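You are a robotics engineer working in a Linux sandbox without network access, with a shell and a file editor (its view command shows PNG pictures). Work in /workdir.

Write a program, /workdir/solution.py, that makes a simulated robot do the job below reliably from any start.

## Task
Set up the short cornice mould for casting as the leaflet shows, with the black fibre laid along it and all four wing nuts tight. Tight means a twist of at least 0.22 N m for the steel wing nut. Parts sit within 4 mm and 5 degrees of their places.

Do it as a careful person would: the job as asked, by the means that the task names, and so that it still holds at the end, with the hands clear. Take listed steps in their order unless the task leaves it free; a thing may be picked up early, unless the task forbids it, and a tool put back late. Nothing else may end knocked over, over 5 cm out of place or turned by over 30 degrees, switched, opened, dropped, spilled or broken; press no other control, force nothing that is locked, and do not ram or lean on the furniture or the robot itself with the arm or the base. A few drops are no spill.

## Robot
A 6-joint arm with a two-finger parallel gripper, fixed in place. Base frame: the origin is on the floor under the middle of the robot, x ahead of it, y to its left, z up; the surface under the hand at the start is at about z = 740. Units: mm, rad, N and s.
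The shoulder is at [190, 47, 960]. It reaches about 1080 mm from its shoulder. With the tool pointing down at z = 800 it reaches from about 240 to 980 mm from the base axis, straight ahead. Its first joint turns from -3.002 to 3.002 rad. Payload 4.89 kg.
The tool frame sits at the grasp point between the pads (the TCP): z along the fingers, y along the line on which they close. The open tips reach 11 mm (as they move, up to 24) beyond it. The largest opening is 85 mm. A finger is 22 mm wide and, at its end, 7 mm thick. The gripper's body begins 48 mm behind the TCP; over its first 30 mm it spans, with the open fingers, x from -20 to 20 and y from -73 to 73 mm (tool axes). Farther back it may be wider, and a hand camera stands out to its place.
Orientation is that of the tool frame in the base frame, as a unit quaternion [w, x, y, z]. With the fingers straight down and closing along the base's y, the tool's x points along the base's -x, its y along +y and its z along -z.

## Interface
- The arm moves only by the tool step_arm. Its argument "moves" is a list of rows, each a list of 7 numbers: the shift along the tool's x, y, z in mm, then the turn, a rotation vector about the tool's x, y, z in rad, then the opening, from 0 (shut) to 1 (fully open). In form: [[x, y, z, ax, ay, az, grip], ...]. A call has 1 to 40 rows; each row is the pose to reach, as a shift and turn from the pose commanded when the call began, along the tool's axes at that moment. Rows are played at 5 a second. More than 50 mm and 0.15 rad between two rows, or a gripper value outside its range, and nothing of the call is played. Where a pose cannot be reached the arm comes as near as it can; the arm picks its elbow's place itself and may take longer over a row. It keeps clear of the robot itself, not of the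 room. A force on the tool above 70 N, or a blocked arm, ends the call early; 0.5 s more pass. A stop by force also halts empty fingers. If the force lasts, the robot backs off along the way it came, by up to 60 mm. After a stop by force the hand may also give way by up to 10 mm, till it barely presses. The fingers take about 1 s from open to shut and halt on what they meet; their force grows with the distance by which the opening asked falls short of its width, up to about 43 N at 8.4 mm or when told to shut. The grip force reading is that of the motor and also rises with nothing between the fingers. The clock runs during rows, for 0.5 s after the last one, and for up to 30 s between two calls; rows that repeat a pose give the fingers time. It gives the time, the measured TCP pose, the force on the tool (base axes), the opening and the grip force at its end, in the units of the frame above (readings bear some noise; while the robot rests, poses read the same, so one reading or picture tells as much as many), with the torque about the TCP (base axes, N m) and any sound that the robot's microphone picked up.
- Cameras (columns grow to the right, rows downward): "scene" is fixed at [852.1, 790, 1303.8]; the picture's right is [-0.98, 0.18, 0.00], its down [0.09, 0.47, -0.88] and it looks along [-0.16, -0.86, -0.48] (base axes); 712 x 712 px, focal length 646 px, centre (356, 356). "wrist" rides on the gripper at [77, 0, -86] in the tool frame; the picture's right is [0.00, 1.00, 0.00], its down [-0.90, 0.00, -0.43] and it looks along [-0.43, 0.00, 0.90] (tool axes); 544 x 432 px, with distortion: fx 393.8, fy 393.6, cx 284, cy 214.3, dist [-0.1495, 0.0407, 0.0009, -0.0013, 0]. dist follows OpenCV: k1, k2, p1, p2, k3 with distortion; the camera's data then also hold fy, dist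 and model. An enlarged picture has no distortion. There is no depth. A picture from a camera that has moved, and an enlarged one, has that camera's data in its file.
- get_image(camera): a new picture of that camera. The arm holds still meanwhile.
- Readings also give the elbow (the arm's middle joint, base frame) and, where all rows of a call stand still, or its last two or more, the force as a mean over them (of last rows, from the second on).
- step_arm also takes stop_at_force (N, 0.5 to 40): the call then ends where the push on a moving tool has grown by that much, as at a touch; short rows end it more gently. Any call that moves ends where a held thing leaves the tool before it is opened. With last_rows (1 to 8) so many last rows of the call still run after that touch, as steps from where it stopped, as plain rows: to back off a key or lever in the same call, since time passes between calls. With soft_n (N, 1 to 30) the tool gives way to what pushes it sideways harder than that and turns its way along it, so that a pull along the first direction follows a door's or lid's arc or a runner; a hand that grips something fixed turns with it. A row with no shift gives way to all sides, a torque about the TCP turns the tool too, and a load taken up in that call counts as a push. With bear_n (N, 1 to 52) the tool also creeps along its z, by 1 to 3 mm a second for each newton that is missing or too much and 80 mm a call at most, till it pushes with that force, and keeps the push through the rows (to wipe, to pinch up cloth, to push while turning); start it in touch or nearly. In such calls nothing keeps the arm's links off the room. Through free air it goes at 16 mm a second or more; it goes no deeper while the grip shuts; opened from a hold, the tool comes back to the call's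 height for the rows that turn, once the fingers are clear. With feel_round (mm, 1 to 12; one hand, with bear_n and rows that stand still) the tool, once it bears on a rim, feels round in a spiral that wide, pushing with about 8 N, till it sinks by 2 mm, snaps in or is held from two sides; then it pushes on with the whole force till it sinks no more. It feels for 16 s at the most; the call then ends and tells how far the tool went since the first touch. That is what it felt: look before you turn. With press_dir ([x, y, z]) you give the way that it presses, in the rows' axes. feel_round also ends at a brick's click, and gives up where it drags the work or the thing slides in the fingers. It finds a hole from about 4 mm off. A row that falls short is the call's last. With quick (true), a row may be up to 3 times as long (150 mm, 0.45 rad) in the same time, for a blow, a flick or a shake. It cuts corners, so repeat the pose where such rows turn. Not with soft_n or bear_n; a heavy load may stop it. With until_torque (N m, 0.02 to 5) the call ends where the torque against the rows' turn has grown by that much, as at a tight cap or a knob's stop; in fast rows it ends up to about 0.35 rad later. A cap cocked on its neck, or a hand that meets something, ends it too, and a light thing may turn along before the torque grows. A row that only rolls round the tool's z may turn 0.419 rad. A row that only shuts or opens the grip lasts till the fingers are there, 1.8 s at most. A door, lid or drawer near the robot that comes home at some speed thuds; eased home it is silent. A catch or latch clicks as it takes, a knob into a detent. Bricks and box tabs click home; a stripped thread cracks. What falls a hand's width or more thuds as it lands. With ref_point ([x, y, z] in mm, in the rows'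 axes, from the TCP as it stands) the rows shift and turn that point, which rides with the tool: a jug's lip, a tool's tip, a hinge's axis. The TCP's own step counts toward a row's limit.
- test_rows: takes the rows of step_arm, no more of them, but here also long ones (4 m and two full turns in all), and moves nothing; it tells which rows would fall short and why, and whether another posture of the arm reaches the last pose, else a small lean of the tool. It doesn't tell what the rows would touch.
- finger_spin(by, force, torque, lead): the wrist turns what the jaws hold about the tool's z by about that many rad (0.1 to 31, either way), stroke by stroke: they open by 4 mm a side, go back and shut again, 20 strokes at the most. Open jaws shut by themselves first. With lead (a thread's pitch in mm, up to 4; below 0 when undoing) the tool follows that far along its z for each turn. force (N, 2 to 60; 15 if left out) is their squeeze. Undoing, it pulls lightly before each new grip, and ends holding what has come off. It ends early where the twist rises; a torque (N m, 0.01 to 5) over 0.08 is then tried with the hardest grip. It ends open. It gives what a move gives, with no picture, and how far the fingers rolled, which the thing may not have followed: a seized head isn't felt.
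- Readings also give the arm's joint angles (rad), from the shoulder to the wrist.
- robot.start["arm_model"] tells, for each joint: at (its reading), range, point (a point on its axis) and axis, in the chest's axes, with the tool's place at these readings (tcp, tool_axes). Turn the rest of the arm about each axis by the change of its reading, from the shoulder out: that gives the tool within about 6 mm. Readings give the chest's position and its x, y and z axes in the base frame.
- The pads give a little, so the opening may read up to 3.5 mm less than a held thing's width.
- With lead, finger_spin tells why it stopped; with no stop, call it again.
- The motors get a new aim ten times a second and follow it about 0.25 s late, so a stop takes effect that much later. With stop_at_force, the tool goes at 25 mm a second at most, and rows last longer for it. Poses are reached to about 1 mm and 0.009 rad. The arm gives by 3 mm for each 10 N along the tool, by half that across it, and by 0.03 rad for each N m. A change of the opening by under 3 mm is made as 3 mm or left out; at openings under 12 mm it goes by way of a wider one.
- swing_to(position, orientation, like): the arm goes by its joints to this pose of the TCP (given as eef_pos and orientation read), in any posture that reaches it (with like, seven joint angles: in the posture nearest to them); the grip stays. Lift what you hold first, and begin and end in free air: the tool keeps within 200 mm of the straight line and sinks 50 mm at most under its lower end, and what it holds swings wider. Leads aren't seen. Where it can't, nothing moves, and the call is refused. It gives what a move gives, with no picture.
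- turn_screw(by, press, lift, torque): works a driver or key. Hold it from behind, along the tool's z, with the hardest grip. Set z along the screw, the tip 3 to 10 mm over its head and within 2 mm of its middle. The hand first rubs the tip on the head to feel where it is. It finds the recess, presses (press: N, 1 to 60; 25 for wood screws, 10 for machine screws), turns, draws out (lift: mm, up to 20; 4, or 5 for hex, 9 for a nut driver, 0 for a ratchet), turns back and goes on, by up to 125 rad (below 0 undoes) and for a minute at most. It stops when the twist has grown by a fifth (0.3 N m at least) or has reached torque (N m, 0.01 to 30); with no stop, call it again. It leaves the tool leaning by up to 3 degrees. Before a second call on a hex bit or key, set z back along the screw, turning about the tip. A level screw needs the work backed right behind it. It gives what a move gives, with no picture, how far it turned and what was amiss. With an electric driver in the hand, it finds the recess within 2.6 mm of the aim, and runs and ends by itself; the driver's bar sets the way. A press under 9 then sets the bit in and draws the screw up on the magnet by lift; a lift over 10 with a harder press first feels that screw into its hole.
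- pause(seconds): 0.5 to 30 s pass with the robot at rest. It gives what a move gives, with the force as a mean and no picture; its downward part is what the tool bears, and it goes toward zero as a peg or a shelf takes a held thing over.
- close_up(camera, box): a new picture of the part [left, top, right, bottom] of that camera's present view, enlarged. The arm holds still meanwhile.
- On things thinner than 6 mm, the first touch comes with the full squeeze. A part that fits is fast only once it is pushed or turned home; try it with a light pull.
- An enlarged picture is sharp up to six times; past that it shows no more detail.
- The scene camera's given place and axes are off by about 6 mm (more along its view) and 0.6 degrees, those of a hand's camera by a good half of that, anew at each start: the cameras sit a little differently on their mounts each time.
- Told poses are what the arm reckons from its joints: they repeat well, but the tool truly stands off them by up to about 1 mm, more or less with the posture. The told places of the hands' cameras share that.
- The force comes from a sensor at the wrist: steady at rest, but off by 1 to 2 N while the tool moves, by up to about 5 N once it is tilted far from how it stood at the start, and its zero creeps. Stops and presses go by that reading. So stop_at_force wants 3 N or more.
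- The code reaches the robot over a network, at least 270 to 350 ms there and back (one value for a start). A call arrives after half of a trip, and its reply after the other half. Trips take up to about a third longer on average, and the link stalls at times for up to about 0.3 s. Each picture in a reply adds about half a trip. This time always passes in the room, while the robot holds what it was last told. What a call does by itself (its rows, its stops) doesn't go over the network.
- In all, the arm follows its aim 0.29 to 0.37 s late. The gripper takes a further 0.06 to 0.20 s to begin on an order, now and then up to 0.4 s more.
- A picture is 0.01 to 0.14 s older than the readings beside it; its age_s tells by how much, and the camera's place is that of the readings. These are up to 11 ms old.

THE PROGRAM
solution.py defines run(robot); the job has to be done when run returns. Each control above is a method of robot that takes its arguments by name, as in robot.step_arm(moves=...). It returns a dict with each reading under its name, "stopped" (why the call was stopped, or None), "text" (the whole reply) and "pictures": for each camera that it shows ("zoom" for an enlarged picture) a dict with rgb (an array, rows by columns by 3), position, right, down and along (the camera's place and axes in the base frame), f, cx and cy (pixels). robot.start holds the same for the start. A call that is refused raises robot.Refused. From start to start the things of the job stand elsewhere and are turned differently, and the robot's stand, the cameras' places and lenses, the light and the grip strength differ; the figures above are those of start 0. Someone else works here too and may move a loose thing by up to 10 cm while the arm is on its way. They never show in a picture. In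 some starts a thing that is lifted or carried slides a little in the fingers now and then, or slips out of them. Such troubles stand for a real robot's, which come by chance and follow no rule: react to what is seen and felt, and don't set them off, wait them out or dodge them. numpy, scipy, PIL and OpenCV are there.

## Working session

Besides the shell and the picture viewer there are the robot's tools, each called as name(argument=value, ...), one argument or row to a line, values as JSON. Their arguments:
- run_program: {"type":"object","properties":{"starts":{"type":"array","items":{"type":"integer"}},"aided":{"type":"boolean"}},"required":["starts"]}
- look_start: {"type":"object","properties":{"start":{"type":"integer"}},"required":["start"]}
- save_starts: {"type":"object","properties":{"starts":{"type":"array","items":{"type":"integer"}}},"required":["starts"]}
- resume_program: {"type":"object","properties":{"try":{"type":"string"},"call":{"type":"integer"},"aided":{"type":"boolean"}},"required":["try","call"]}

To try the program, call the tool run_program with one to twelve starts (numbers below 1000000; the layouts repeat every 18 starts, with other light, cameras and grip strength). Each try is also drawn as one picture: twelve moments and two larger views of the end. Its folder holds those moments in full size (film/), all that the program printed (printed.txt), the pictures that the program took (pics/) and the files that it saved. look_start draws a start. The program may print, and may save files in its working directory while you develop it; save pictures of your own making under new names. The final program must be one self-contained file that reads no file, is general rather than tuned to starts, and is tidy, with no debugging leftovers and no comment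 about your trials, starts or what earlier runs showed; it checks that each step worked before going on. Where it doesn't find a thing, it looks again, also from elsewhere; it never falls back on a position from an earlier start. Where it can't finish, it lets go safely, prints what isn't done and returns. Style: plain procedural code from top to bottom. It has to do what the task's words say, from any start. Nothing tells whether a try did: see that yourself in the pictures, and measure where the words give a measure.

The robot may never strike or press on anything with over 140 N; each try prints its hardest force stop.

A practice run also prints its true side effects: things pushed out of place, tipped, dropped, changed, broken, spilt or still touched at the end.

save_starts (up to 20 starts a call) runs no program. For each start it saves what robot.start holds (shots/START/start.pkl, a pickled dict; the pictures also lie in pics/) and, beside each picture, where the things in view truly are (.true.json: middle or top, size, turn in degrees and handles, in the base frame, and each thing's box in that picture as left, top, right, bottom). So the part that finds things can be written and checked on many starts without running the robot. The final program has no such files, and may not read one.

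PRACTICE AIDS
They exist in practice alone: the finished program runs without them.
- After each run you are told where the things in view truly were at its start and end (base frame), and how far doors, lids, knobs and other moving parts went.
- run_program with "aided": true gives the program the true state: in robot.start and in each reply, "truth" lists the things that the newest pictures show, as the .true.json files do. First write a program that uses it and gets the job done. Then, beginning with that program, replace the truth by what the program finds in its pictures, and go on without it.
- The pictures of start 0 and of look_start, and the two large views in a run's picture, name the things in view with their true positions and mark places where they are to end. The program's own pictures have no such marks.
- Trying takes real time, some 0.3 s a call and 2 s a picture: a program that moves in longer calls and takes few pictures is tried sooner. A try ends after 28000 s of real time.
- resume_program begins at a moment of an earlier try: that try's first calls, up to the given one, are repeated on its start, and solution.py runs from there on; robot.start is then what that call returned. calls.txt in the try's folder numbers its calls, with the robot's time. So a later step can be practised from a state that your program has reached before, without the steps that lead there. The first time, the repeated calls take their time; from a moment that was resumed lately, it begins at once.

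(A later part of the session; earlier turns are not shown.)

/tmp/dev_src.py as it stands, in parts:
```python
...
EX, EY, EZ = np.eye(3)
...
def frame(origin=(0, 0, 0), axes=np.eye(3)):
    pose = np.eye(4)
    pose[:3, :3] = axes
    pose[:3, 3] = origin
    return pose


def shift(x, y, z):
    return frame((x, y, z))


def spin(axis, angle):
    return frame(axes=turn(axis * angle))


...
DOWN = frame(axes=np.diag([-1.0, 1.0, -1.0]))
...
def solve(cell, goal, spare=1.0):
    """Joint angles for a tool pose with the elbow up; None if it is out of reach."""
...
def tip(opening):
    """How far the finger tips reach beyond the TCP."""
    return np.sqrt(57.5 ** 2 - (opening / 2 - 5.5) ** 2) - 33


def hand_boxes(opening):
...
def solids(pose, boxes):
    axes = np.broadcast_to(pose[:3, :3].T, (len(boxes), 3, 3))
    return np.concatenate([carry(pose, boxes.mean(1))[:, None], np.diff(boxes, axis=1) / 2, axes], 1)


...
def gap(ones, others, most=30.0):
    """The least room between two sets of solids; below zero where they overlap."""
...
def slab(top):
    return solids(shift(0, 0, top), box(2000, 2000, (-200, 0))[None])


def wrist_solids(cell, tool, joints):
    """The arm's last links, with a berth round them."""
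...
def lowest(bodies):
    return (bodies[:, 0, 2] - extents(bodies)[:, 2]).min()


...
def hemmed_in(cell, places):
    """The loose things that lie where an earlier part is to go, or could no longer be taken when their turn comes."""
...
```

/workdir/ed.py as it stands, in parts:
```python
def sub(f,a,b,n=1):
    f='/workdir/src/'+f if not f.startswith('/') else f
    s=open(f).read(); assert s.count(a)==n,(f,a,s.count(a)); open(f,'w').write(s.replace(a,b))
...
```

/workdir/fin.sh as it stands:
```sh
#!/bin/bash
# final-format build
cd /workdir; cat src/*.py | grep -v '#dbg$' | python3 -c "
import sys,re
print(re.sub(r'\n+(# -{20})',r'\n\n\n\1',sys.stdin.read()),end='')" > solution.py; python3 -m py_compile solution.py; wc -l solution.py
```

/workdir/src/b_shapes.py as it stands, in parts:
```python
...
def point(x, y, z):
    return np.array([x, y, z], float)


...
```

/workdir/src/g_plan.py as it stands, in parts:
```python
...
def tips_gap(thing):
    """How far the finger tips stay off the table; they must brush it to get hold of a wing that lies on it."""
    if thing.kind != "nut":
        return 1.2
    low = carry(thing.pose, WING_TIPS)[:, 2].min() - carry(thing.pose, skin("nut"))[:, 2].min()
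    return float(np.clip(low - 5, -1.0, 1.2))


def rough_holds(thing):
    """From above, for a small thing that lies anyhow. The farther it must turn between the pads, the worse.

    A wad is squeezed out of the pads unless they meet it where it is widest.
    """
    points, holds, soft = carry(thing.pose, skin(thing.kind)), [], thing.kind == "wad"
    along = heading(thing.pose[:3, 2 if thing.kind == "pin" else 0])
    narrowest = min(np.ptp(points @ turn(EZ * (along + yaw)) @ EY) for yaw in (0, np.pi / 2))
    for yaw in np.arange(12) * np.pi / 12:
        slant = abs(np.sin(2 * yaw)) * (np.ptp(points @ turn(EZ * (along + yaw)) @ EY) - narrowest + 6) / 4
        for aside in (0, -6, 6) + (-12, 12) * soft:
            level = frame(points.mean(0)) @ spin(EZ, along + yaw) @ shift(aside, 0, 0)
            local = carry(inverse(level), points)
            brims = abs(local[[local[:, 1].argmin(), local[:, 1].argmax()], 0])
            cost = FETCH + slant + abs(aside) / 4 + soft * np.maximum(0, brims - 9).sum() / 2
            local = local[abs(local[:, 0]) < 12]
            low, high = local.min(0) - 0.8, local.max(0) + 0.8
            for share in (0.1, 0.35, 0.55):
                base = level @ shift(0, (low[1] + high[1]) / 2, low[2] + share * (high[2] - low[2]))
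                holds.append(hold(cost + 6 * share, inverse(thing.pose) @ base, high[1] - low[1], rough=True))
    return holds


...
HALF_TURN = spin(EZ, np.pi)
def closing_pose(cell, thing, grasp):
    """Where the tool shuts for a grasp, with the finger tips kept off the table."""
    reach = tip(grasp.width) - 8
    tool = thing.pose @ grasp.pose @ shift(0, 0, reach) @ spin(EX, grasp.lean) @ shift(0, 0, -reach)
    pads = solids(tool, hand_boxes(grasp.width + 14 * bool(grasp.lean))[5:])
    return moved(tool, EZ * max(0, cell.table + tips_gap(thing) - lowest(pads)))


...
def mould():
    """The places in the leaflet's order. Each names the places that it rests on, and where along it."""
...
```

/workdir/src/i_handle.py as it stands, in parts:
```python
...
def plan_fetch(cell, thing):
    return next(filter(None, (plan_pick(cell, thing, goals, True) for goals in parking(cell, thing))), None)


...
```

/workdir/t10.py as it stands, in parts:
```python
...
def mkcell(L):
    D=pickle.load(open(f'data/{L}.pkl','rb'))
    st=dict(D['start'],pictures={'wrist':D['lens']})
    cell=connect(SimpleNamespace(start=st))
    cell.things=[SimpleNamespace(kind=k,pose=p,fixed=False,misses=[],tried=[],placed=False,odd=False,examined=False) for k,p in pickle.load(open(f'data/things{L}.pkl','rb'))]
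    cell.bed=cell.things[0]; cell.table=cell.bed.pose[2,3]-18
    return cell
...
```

```bash
cd /workdir && cat src/d_arm.py && sed -n 1,100p src/f_move.py
```

```text
# ---------------------------------------------------------------- the arm

TABLE = 740.0
JOINTS = [0, 1, 3, 4, 5, 6]
JOINT_ROOM = np.array([0.1, 0.1, 0.16, 0.1, 0.3, 0.08])
DOWN = frame(axes=np.diag([-1.0, 1.0, -1.0]))


def connect(robot):
    """The program's record of the robot and of what it has seen."""
    start, model = robot.start, robot.start["arm_model"]
    chest = frame(start["chest position"], np.array(start["chest axes"]).T)
    home = chest @ frame(model["tcp"], Rotation.from_matrix(np.array(model["tool_axes"]).T).as_matrix())
    cell = SimpleNamespace(
        robot=robot, home=home, aim=home, opening=85.0,
        zero=np.array(model["at"])[JOINTS], limits=np.array(model["range"])[JOINTS],
        pivots=carry(chest, np.array(model["point"])[JOINTS]),
        axes=unit(np.array(model["axis"])[JOINTS] @ chest[:3, :3].T),
        lens=start["pictures"]["wrist"], correction=np.eye(4), table=TABLE, held=None, grasp=None, things=[],
        before=[], shaken=False)
    cell.mount = inverse(home) @ camera_frame(cell.lens)
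    upright, pivots, _ = forward(cell, np.zeros(6))
    cell.links = (*np.diff(pivots[1:4, 2]), pivots[4, 1] - pivots[0, 1], pivots[5, 0] - pivots[4, 0],
                  upright[1, 3] - pivots[4, 1])
    note(cell, start)
    return cell


def note(cell, reply):
    w, x, y, z = reply["orientation"]
    cell.tool = frame(reply["eef_pos"], Rotation.from_quat([x, y, z, w]).as_matrix())
    cell.joints = np.array(reply["joint angles"])[JOINTS]
    cell.width = reply["grip_width"]
    cell.squeeze = reply["gripper_force"]  #dbg
    cell.force = np.array(reply.get("mean force", reply["force"]), float)
    cell.moment = np.array(reply["moment"], float)
    cell.stopped = reply["stopped"]
    cell.text = reply["text"]
    return reply


def forward(cell, joints):
    """The tool's pose, and the joints' points and axes, at these joint angles."""
    pose, pivots, axes = np.eye(4), [], []
    for pivot, axis, change in zip(cell.pivots, cell.axes, joints - cell.zero):
        pivots.append(pose[:3, :3] @ pivot + pose[:3, 3])
        axes.append(pose[:3, :3] @ axis)
        rotation = cv2.Rodrigues(axis * change)[0]
        pose = pose @ frame(pivot - rotation @ pivot, rotation)
    return pose @ cell.home, np.array(pivots), np.array(axes)


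def solve(cell, goal, spare=1.0):
    """Joint angles for a tool pose with the elbow up; None if it is out of reach."""
    upper, lower, aside, elbow, hand = cell.links
    x, z = goal[:3, 0], goal[:3, 2]
    wrist = goal[:3, 3] - hand * z - cell.pivots[0]
    radius = math.hypot(wrist[0], wrist[1])
    if radius < 200 + 80 * spare:
        return None
    first = math.atan2(wrist[1], wrist[0]) - math.asin(aside / radius)
    outward, sideways = np.array([[math.cos(first), math.sin(first), 0], [-math.sin(first), math.cos(first), 0]])
    pitch = math.atan2(-z @ outward, -z[2])
    out, up = wrist @ outward - elbow * math.cos(pitch), wrist[2] + elbow * math.sin(pitch)
    bend = (out ** 2 + up ** 2 - upper ** 2 - lower ** 2) / (2 * upper * lower)
    if abs(bend) >= 1:
        return None
    third = math.acos(bend)
    second = math.atan2(out, up) - math.atan2(lower * math.sin(third), upper + lower * bend)
    back = math.sin(pitch) * EZ - math.cos(pitch) * outward
    joints = np.array([first, second, third, second + third - pitch, math.acos(np.clip(z @ sideways, -1, 1)),
                       math.atan2(-goal[:3, 1] @ back, x @ back)])
    room = np.minimum(joints - cell.limits[:, 0], cell.limits[:, 1] - joints) - spare * JOINT_ROOM
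    return joints if not spare or room.min() > 0 and off_body(joints) else None


def off_body(joints):
    """Whether the arm stays clear of the robot's body at these joint angles."""
    return -1.85 < joints[0] < min(2.1, 1.8 + 1.6 * joints[1]) and joints[4] < 2.6


def play(cell, poses, opening=None, **options):
    """Play tool poses as rows; returns whether all of them were run."""
    if opening is not None:
        cell.opening = float(np.clip(opening, 0, 85))
    for first in range(0, len(poses), 40):
        part = poses[first:first + 40]
        steps = [inverse(cell.aim) @ pose for pose in part]
        rows = [np.r_[step[:3, 3], turn_of(step), cell.opening / 85].tolist() for step in steps]
        try:
            note(cell, cell.robot.step_arm(moves=rows, **options))
        except cell.robot.Refused as refusal:
            print("A move was refused:", refusal)
            return False
        distance, angle = apart(cell.tool, part[-1])
        failed = cell.stopped or "out of reach" in cell.text and (distance > 8 or angle > 0.08)
        if "out of reach" in cell.text: print('    REACH', round(distance, 1), round(angle, 2), cell.joints)  #dbg
        if failed or "bear_n" in options:
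            cell.aim = halted([cell.aim] + part, cell.tool) if "row's line" in cell.text else cell.tool
            return not failed
        cell.aim = part[-1]
    return True


def halted(poses, tool):
    """The pose on a path that is nearest to where the tool has stopped."""
    def coordinates(pose):
        return np.r_[pose[:3, 3] - tool[:3, 3], 100 * turn_of(pose @ inverse(tool))]

    nearest = []
    for a, b in zip(poses, poses[1:]):
        here, way = coordinates(a), coordinates(b) - coordinates(a)
        share = np.clip(-here @ way / (way @ way + 1e-9), 0, 1)
        nearest.append((np.linalg.norm(here + share * way), blend(a, b, share)))
    return min(nearest, key=lambda pair: pair[0])[1]


def line(start, goal, step=40.0, angle=0.12):
    distance, turned = apart(start, goal)
    count = int(max(1, np.ceil(distance / step), np.ceil(turned / angle)))
    return [blend(start, goal, k / count) for k in range(1, count + 1)]


def go(cell, goal, opening=None, step=40.0, **options):
    return play(cell, line(cell.aim, goal, step) + [goal], opening, **options)


def jaws(cell, opening):
    play(cell, [cell.aim] * 3, opening)


def trim(cell, goal, spot=(0, 0, 0)):
    """In free air, bring a point that rides with the tool as near to its goal as the arm's steps allow."""
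    for _ in range(3):
        twist = np.round(turn_of(goal @ inverse(cell.tool)) / ANGLE_STEP * 0.85) * ANGLE_STEP
        reached = frame(cell.tool[:3, 3], turn(twist) @ cell.tool[:3, :3])
        offset = np.round((carry(goal, spot) - carry(reached, spot)) * 0.9)
        if not offset.any() and not twist.any():
            break
        better = frame(cell.aim[:3, 3] + offset, turn(twist) @ cell.aim[:3, :3])
        play(cell, line(cell.aim, better) + [better] * 2)


ANGLE_STEP = np.radians(0.5)


def tip(opening):
    """How far the finger tips reach beyond the TCP."""
    return np.sqrt(57.5 ** 2 - (opening / 2 - 5.5) ** 2) - 33


def hand_boxes(opening):
    half, end = opening / 2, tip(opening)
    boxes = [box(20, 43, (-48, -100)), box(38, 38, (-100, -190)), box((-56, -30), 18, (-82, -125)),
             box((60, 98), 16, (-83, -117)), box((30, 70), 8, (-100, -130))]
    for side in SIDES:
        boxes += [box(11, (side * half, side * (half + 7.5)), (end, end - 38)),
                  box(8, (side * half, side * (half + 14)), (end - 6, end - 38)),
                  box(15, (side * half, side * (half + 31)), (end - 38, end - 58)),
                  box(20, (side * 10, side * max(half + 31, 64)), (end - 58, -92))]
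    return np.array(boxes)


# ---------------------------------------------------------------- pictures

def camera_frame(picture):
    axes = np.array([picture["right"], picture["down"], picture["along"]]).T
    return frame(picture["position"], Rotation.from_matrix(axes).as_matrix())


def as_view(picture, eye):
    rgb = np.ascontiguousarray(picture["rgb"])
    return {"rgb": rgb, "soft": cv2.GaussianBlur(rgb.astype(np.float32), (0, 0), 0.8), "eye": eye,
            "f": picture["f"], "centre": np.array([picture["cx"], picture["cy"]]) - 0.5, "blockers": []}


def raw_pixels(cell, tool, points):
    """Where points lie in the hand camera's plain picture."""
    local = carry(inverse(tool @ cell.mount @ cell.correction), points)
    flat = local[:, :2] / np.maximum(local[:, 2:], 1)
    square = np.minimum(np.sum(flat ** 2, 1, keepdims=True), 1.5)
    k1, k2 = cell.lens["dist"][:2]
    return flat * (1 + k1 * square + k2 * square ** 2) * cell.lens["f"] + (cell.lens["cx"], cell.lens["cy"])


def look(cell, points=None, margin=8.0):
    """An undistorted picture of the hand camera, enlarged to these points if any are given."""
    size = np.array(cell.lens["rgb"].shape[1::-1], float)
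    low, high = np.zeros(2), size
    if points is not None:
        points = np.atleast_2d(points)
        pixels = np.clip(raw_pixels(cell, cell.tool, points), 0, size)
        distance = np.linalg.norm(points.mean(0) - (cell.tool @ cell.mount)[:3, 3])
        span = np.ptp(pixels, axis=0) + 2 * margin * cell.lens["f"] / distance
        span = size * np.clip((span / size).max(), 1 / 6, 1)
        low = np.clip((pixels.min(0) + pixels.max(0) - span) / 2, 0, size - span)
        high = low + span
    reply = cell.robot.close_up(camera="wrist", box=[int(round(v)) for v in (*low, *high)])
    picture = reply["pictures"]["zoom"]
    told = camera_frame(picture)
    cell.tool = told @ inverse(cell.mount)
    view = as_view(picture, told @ cell.correction)
    view["tool"] = cell.tool
    view["blockers"] = [(cell.tool, hand_boxes(cell.width)[5:], 1.5)]
    return view

# ---------------------------------------------------------------- keeping clear of things
# A solid is a 5 x 3 array: a box's centre, its half sizes and its three axes.

def solids(pose, boxes):
    axes = np.broadcast_to(pose[:3, :3].T, (len(boxes), 3, 3))
    return np.concatenate([carry(pose, boxes.mean(1))[:, None], np.diff(boxes, axis=1) / 2, axes], 1)


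def bulk(thing):
    return solids(thing.pose, SHAPES[thing.kind]["boxes"])


def extents(bodies):
    return np.einsum("nk,nkj->nj", bodies[:, 1], abs(bodies[:, 2:]))


def gap(ones, others, most=30.0):
    """The least room between two sets of solids; below zero where they overlap."""
    if not len(ones) or not len(others):
        return most
    rough = abs(ones[:, None, 0] - others[None, :, 0]) - extents(ones)[:, None] - extents(others)[None]
    first, second = np.nonzero(rough.max(2) < most)
    if not len(first):
        return most
    a, b = ones[first], others[second]
    crossed = np.cross(a[:, 2:, None], b[:, None, 2:]).reshape(-1, 9, 3)
    axes = np.concatenate([a[:, 2:], b[:, 2:], crossed / (np.linalg.norm(crossed, axis=2, keepdims=True) + 1e-9)], 1)
    room = abs(axes @ (a[:, 0] - b[:, 0])[..., None])
    for body in (a, b):
        room = room - abs(axes @ body[:, 2:].transpose(0, 2, 1)) @ body[:, 1, :, None]
    room = np.where(abs(axes).sum(2) > 0.5, room[..., 0], -1e3)
    return min(most, room.max(1).min())


def surroundings(cell, *but, floor=0):
    """The solids of all known things, but for those named and the one in the hand."""
    bodies = [solids(pose, boxes) for pose, boxes, _ in blockers(cell, cell.held, *but)]
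    return np.concatenate(bodies + [slab(cell.table + floor)])


def slab(top):
    return solids(shift(0, 0, top), box(2000, 2000, (-200, 0))[None])


def wrist_solids(cell, tool, joints):
    """The arm's last links, with a berth round them."""
    _, forearm, aside, elbow, hand = cell.links
    link = frame(tool[:3, 3] - hand * tool[:3, 2], turn(EZ * joints[0]) @ turn(EY * (joints[1] + joints[2] - joints[3])))
    return np.concatenate([solids(tool, box(46, 46, (-150, -305))[None]),
                           solids(link, np.array([box((-165, 0), 50, 50), box((-160, -45), (-185, 60), 55)])),
                           solids(link @ shift(-elbow, -aside, 0) @ spin(EY, joints[3]), box(45, 50, (-forearm, 0))[None])])


def clearance(cell, tool, opening, others, joints=None):
    bodies = solids(tool, hand_boxes(opening))
    if joints is not None:
        bodies = np.concatenate([bodies, wrist_solids(cell, tool, joints)])
    return gap(bodies, others)


def joint_path(cell, start, goal):
    """Tool poses, a row apart, along a straight line in the joints. A loaded hand goes at half speed."""
    count, step = 1, 22 if cell.held else 45
    while True:
        angles = np.linspace(start, goal, count + 1)
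        poses = [forward(cell, joints)[0] for joints in angles]
        stride = max(max(d / step, a / 0.138) for d, a in map(apart, poses, poses[1:]))
        if stride <= 1:
            return list(zip(poses[1:], angles[1:]))
        count = max(count + 1, int(count * stride))


def carried(cell, tool, opening, joints=None):
    """The solids of the hand, of its load and, where joint angles are given, of the wrist."""
    bodies = [solids(tool, hand_boxes(opening))]
    if cell.held:
        bodies.append(solids(tool @ inverse(cell.grasp), SHAPES[cell.held.kind]["boxes"]))
    if joints is not None:
        bodies.append(wrist_solids(cell, tool, joints))
    return np.concatenate(bodies)


def lowest(bodies):
    return (bodies[:, 0, 2] - extents(bodies)[:, 2]).min()


def way_out(cell, tool, joints, back, height):
    """Joint angles by which the tool leaves a pose: back along its fingers, then straight up to a height."""
    stops, backed = [joints], tool @ shift(0, 0, -back)
    lift = max(0, height - backed[2, 3])
    count = int(lift / 110) + 1
    for k in range(not back, count + 1):
        angles = solve(cell, moved(backed, EZ * lift * k / count), 0)
        if angles is None:
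            angles = stops[-1] - np.array([0, 0.35, -0.3, -0.05, 0, 0]) * lift / count / 200
        stops.append(np.r_[angles[:5], joints[5] + wrap(angles[5] - joints[5])])
    return stops


def route(cell, goal, opening):
```

```bash
cd /workdir && cat > t49.py <<'EOF'
from t10 import *
cell=mkcell(0)
print(cell.links, cell.limits, cell.pivots[0], cell.table)
for pitch in (40,50,55,60,62,65,68,70,75,80):
  for flip in (0,1):
    out=[]
    for spare in (1,0.3,0):
        best=None
        for r in np.arange(1000,1250,2):
            base=frame(cell.pivots[0]*(1,1,0)+point(r,0,cell.table))
            p=np.radians(pitch); rise=7*np.cos(p)+11*np.sin(p)
            for s in (1,-1):
                tool=base@shift(0,0,rise)@DOWN@spin(EY,s*p)@shift(0,0,7-tip(40))@(HALF_TURN if flip else np.eye(4))
                if tool[0,2]<0: continue
                j=solve(cell,tool,spare)
                if j is not None:
                    best=(r,round(gap(solids(tool,hand_boxes(50)[:5]),slab(cell.table)),1),round(gap(wrist_solids(cell,tool,j),slab(cell.table)),1),np.round(j,2).tolist())
        out.append(best if spare==1 else best and best[0])
    print(pitch,flip,out)
EOF
python3 t49.py
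```

```text
(np.float64(425.0161518880883), np.float64(391.9667019598851), np.float64(133.9646076387173), np.float64(99.98765738582779), np.float64(242.0528574082631)) [[-3.   3. ]
 [-1.7  2. ]
 [ 0.   2.9]
 [-1.2  4.8]
 [-3.   3. ]
 [-3.1  3.1]] [ 60.    0.1 959.9] 739.6592970245739
40 0 [(np.int64(1062), np.float64(25.0), 30.0, [-0.15, 1.56, 0.2, 2.46, 1.47, -0.12]), np.int64(1064), np.int64(1066)]
40 1 [None, np.int64(1064), np.int64(1066)]
50 0 [(np.int64(1076), np.float64(1.3), np.float64(20.4), [-0.15, 1.61, 0.22, 2.7, 1.45, -0.1]), np.int64(1080), np.int64(1080)]
50 1 [None, None, np.int64(1080)]
55 0 [(np.int64(1080), np.float64(-10.7), np.float64(-2.7), [-0.15, 1.65, 0.2, 2.8, 1.44, -0.09]), np.int64(1082), np.int64(1082)]
55 1 [None, None, np.int64(1082)]
60 0 [(np.int64(1080), np.float64(-22.5), np.float64(-25.8), [-0.16, 1.68, 0.21, 2.92, 1.43, -0.08]), np.int64(1082), np.int64(1084)]
60 1 [None, None, np.int64(1084)]
62 0 [(np.int64(1078), np.float64(-27.2), np.float64(-35.0), [-0.16, 1.67, 0.23, 2.99, 1.43, -0.07]), np.int64(1082), np.int64(1082)]
62 1 [None, None, np.int64(1082)]
65 0 [(np.int64(1076), np.float64(-34.2), np.float64(-48.7), [-0.16, 1.69, 0.24, 3.06, 1.43, -0.07]), np.int64(1080), np.int64(1080)]
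65 1 [None, None, np.int64(1080)]
68 0 [(np.int64(1074), np.float64(-41.1), np.float64(-62.3), [-0.16, 1.72, 0.22, 3.12, 1.42, -0.06]), np.int64(1078), np.int64(1078)]
68 1 [None, None, np.int64(1078)]
70 0 [(np.int64(1072), np.float64(-45.6), np.float64(-71.2), [-0.16, 1.74, 0.2, 3.16, 1.42, -0.06]), np.int64(1074), np.int64(1076)]
70 1 [None, None, np.int64(1076)]
75 0 [(np.int64(1062), np.float64(-56.7), np.float64(-93.2), [-0.17, 1.76, 0.24, 3.3, 1.41, -0.04]), np.int64(1066), np.int64(1066)]
75 1 [None, None, np.int64(1066)]
80 0 [(np.int64(1052), np.float64(-67.3), np.float64(-114.4), [-0.17, 1.8, 0.21, 3.4, 1.4, -0.03]), np.int64(1054), np.int64(1056)]
80 1 [None, None, np.int64(1056)]
```

```bash
cd /workdir && cat > /tmp/e.py <<'EOF'
from ed import *
sub('src/g_plan.py','''    """How far the finger tips stay off the table; they must brush it to get hold of a wing that lies on it."""
    if thing.kind != "nut":
        return 1.2
''','''    """How far the finger tips stay off the table; they must brush it to get hold of a wad's brim or a nut's wing."""
    if thing.kind != "nut":
        return 0.0 if thing.kind == "wad" else 1.2
''',1)
sub('src/g_plan.py','''            for share in (0.1, 0.35, 0.55):
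''','''            for share in (0 if soft else 0.1, 0.35, 0.55):
''',1)
EOF
cat ed.py; PYTHONPATH=. python3 /tmp/e.py; diff src_044/g_plan.py src/g_plan.py | head -80
cat > t50.py <<'EOF'
from t10 import *
for L in range(18):
    cell=mkcell(L)
    for t in hemmed_in(cell,mould()):
        p=plan_fetch(cell,t)
        if not p: print(L,t.kind,'none'); continue
        tool=closing_pose(cell,t,p.grasp)
        print(L,t.kind,round(p.cost,1),'rough',p.grasp.rough,'w',round(p.grasp.width),'tilt',round(np.degrees(np.arccos(-tool[2,2]))),'tips',round(lowest(solids(tool,hand_boxes(p.grasp.width)[5:]))-cell.table,1),'r',round(np.linalg.norm(t.pose[:2,3]-[60,0])),flush=True)
EOF
time python3 t50.py
```

```text
def sub(f,a,b,n=1):
    f='/workdir/src/'+f if not f.startswith('/') else f
    s=open(f).read(); assert s.count(a)==n,(f,a,s.count(a)); open(f,'w').write(s.replace(a,b))
def func(f,name,text):
    "replace a top-level function"
    import re
    f='/workdir/src/'+f; s=open(f).read(); i=s.index(f'def {name}(')
    m=re.search(r'\n\n\n(?=\S)|\n\n(?=#)',s[i:]); j=i+m.start() if m else len(s.rstrip('\n'))
    open(f,'w').write(s[:i]+text.strip('\n')+s[j:])
87c87,107
< def holds(thing):
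---
> def flank_holds(cell, thing):
>     """Along the mould, for a small thing that has rolled off the core against a side rule. The pads get part of it."""
>     x, y, z = carry(inverse(cell.bed.pose), middle(thing))
>     if abs(x) > 190 or not 35 < abs(y) < STUD_Y - 15 or z > RULE_TOP:
>         return []
>     points, holds = carry(thing.pose, skin(thing.kind)), []
>     edge = cell.bed.pose @ shift(x, np.sign(y) * (STUD_Y - 15), RULE_TOP) @ spin(EZ, np.sign(y) * np.pi / 2)
>     for pitch in np.radians([0, 8, 16, 24]):
>         for aside in (12.3, 14, 16.5):
>             for depth in np.arange(-9, 8) + RULE_TOP - z:
>                 level = edge @ spin(EY, pitch) @ shift(-aside, 0, -depth)
>                 local = carry(inverse(level), points)
>                 caught = local[(abs(local[:, 0]) < 11.8) & (local[:, 2] > -0.8)]
>                 if len(caught) and np.ptp(caught[:, 1]) > 6:
>                     low, high = caught[:, 1].min() - 0.8, caught[:, 1].max() + 0.8
>                     base = level @ shift(0, (low + high) / 2, 0)
>                     holds.append(hold(FETCH + 6, inverse(thing.pose) @ base, high - low, (0,), rough=True))
>     return holds
> 
> 
> def holds(cell, thing):
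89a110
>     rough = rough_holds(thing) + flank_holds(cell, thing)
91,93c112,114
<         return rough_holds(thing) + [hold(0.3 * (low - 34), shift(0, 0, low) @ spin(EZ, yaw), 14, PITCHES + (-62, 62))
<                                      for low in (34, 38) for yaw in np.arange(24) * np.pi / 24 + heading(thing.pose[2])]
<     return rough_holds(thing) + (nut_holds(thing) if thing.kind == "nut" else [hold(0, shift(-9, 0, 2.5), 40)])
---
>         return rough + [hold(0.3 * (low - 34), shift(0, 0, low) @ spin(EZ, yaw), 14, PITCHES + (-62, 62))
>                         for low in (34, 38) for yaw in np.arange(24) * np.pi / 24 + heading(thing.pose[2])]
>     return rough + (nut_holds(thing) if thing.kind == "nut" else [hold(0, shift(-9, 0, 2.5), 40)])
103c124
< def grasps(thing, fetching):
---
> def grasps(cell, thing, fetching):
106c127
<     for spot in [spot for spot in holds(thing) if fetching or spot.cost < FETCH]:
---
>     for spot in [spot for spot in holds(cell, thing) if fetching or spot.cost < FETCH]:
204c225
<     for grasp in grasps(thing, fetching):
---
>     for grasp in grasps(cell, thing, fetching):
0 wad 21.9 rough True w 69 tilt 40 tips 2.2 r 1051
1 nut 17.1 rough True w 19 tilt 10 tips 1.2 r 943
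1 wad 13.9 rough True w 71 tilt 10 tips 2.3 r 950
4 wad 13.8 rough True w 71 tilt 30 tips 2.1 r 1008
5 nut 17.0 rough True w 19 tilt 10 tips 1.3 r 949
5 nut 17.9 rough True w 24 tilt 20 tips 1.2 r 1003
8 wad 14.4 rough True w 71 tilt 40 tips 2.1 r 1017
8 wad 13.3 rough True w 71 tilt 20 tips 2.2 r 999
11 wad 13.3 rough True w 71 tilt 20 tips 2.1 r 992
13 bridge 3.2 rough False w 18 tilt 0 tips 21.2 r 877Traceback (most recent call last):
  File "/tmp/e.py", line 2, in <module>
    sub('src/g_plan.py','''    """How far the finger tips stay off the table; they must brush it to get hold of a wing that lies on it."""
    ~~~^^^^^^^^^^^^^^^^^^^^^^^^^^^^^^^^^^^^^^^^^^^^^^^^^^^^^^^^^^^^^^^^^^^^^^^^^^^^^^^^^^^^^^^^^^^^^^^^^^^^^^^^^^^^^^^^^^^^^^^^^^^^^^^^^^^
        if thing.kind != "nut":
        ^^^^^^^^^^^^^^^^^^^^^^^
    ...<3 lines>...
            return 0.0 if thing.kind == "wad" else 1.2
            ^^^^^^^^^^^^^^^^^^^^^^^^^^^^^^^^^^^^^^^^^^
    ''',1)
    ^^^^^^
  File "/workdir/ed.py", line 3, in sub
    s=open(f).read(); assert s.count(a)==n,(f,a,s.count(a)); open(f,'w').write(s.replace(a,b))
      ~~~~^^^
FileNotFoundError: [Errno 2] No such file or directory: '/workdir/src/src/g_plan.py'

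real	0m34.147s
user	0m33.155s
sys	0m0.433s
```

```bash
cd /workdir && sed -i "s#'src/g_plan.py'#'g_plan.py'#" /tmp/e.py && PYTHONPATH=. python3 /tmp/e.py && time python3 t50.py
```

```text
0 wad 20.1 rough True w 69 tilt 40 tips 0.3 r 1051
1 nut 17.1 rough True w 19 tilt 10 tips 1.2 r 943
1 wad 13.5 rough True w 71 tilt 10 tips 0.4 r 950
4 wad 13.2 rough True w 71 tilt 30 tips 0.2 r 1008
5 nut 17.0 rough True w 19 tilt 10 tips 1.3 r 949
5 nut 17.9 rough True w 24 tilt 20 tips 1.2 r 1003
8 wad 13.8 rough True w 71 tilt 40 tips 0.2 r 1017
8 wad 12.7 rough True w 71 tilt 20 tips 0.3 r 999
11 wad 12.7 rough True w 71 tilt 20 tips 0.2 r 992
13 bridge 3.2 rough False w 18 tilt 0 tips 21.2 r 877
real	0m32.960s
user	0m32.941s
sys	0m0.175s
```

```bash
cd /workdir && ./fin.sh && python3 lint.py; cp solution.py final_054.py; rm -rf src_054; cp -r src src_054; md5sum solution.py
```

```text
2368 solution.py
unused ['run'] twice []
attr stored only set()
long []
['print("A move was refused:", refusal)', 'def footprint(grid, stack, levels, doubt=0.05):', 'scores, turns = patches(grid, footprint(grid, layers(cell, views, kind, known), levels), polygon, 5, angles)', 'scores, turns = patches(grid, footprint(grid, stack, (level - 4, level + 4)), disc, 4, [0])', 'volume = np.array([cv2.blur(footprint(grid, stack, (level,), 0.5), (3, 3)) * (level < ceiling) for level in levels])', 'print("Not done: " + ", ".join(missing) if missing else "The mould is set up.")']
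34a5274599da941bddb8cb82d2e3cc73  solution.py
```

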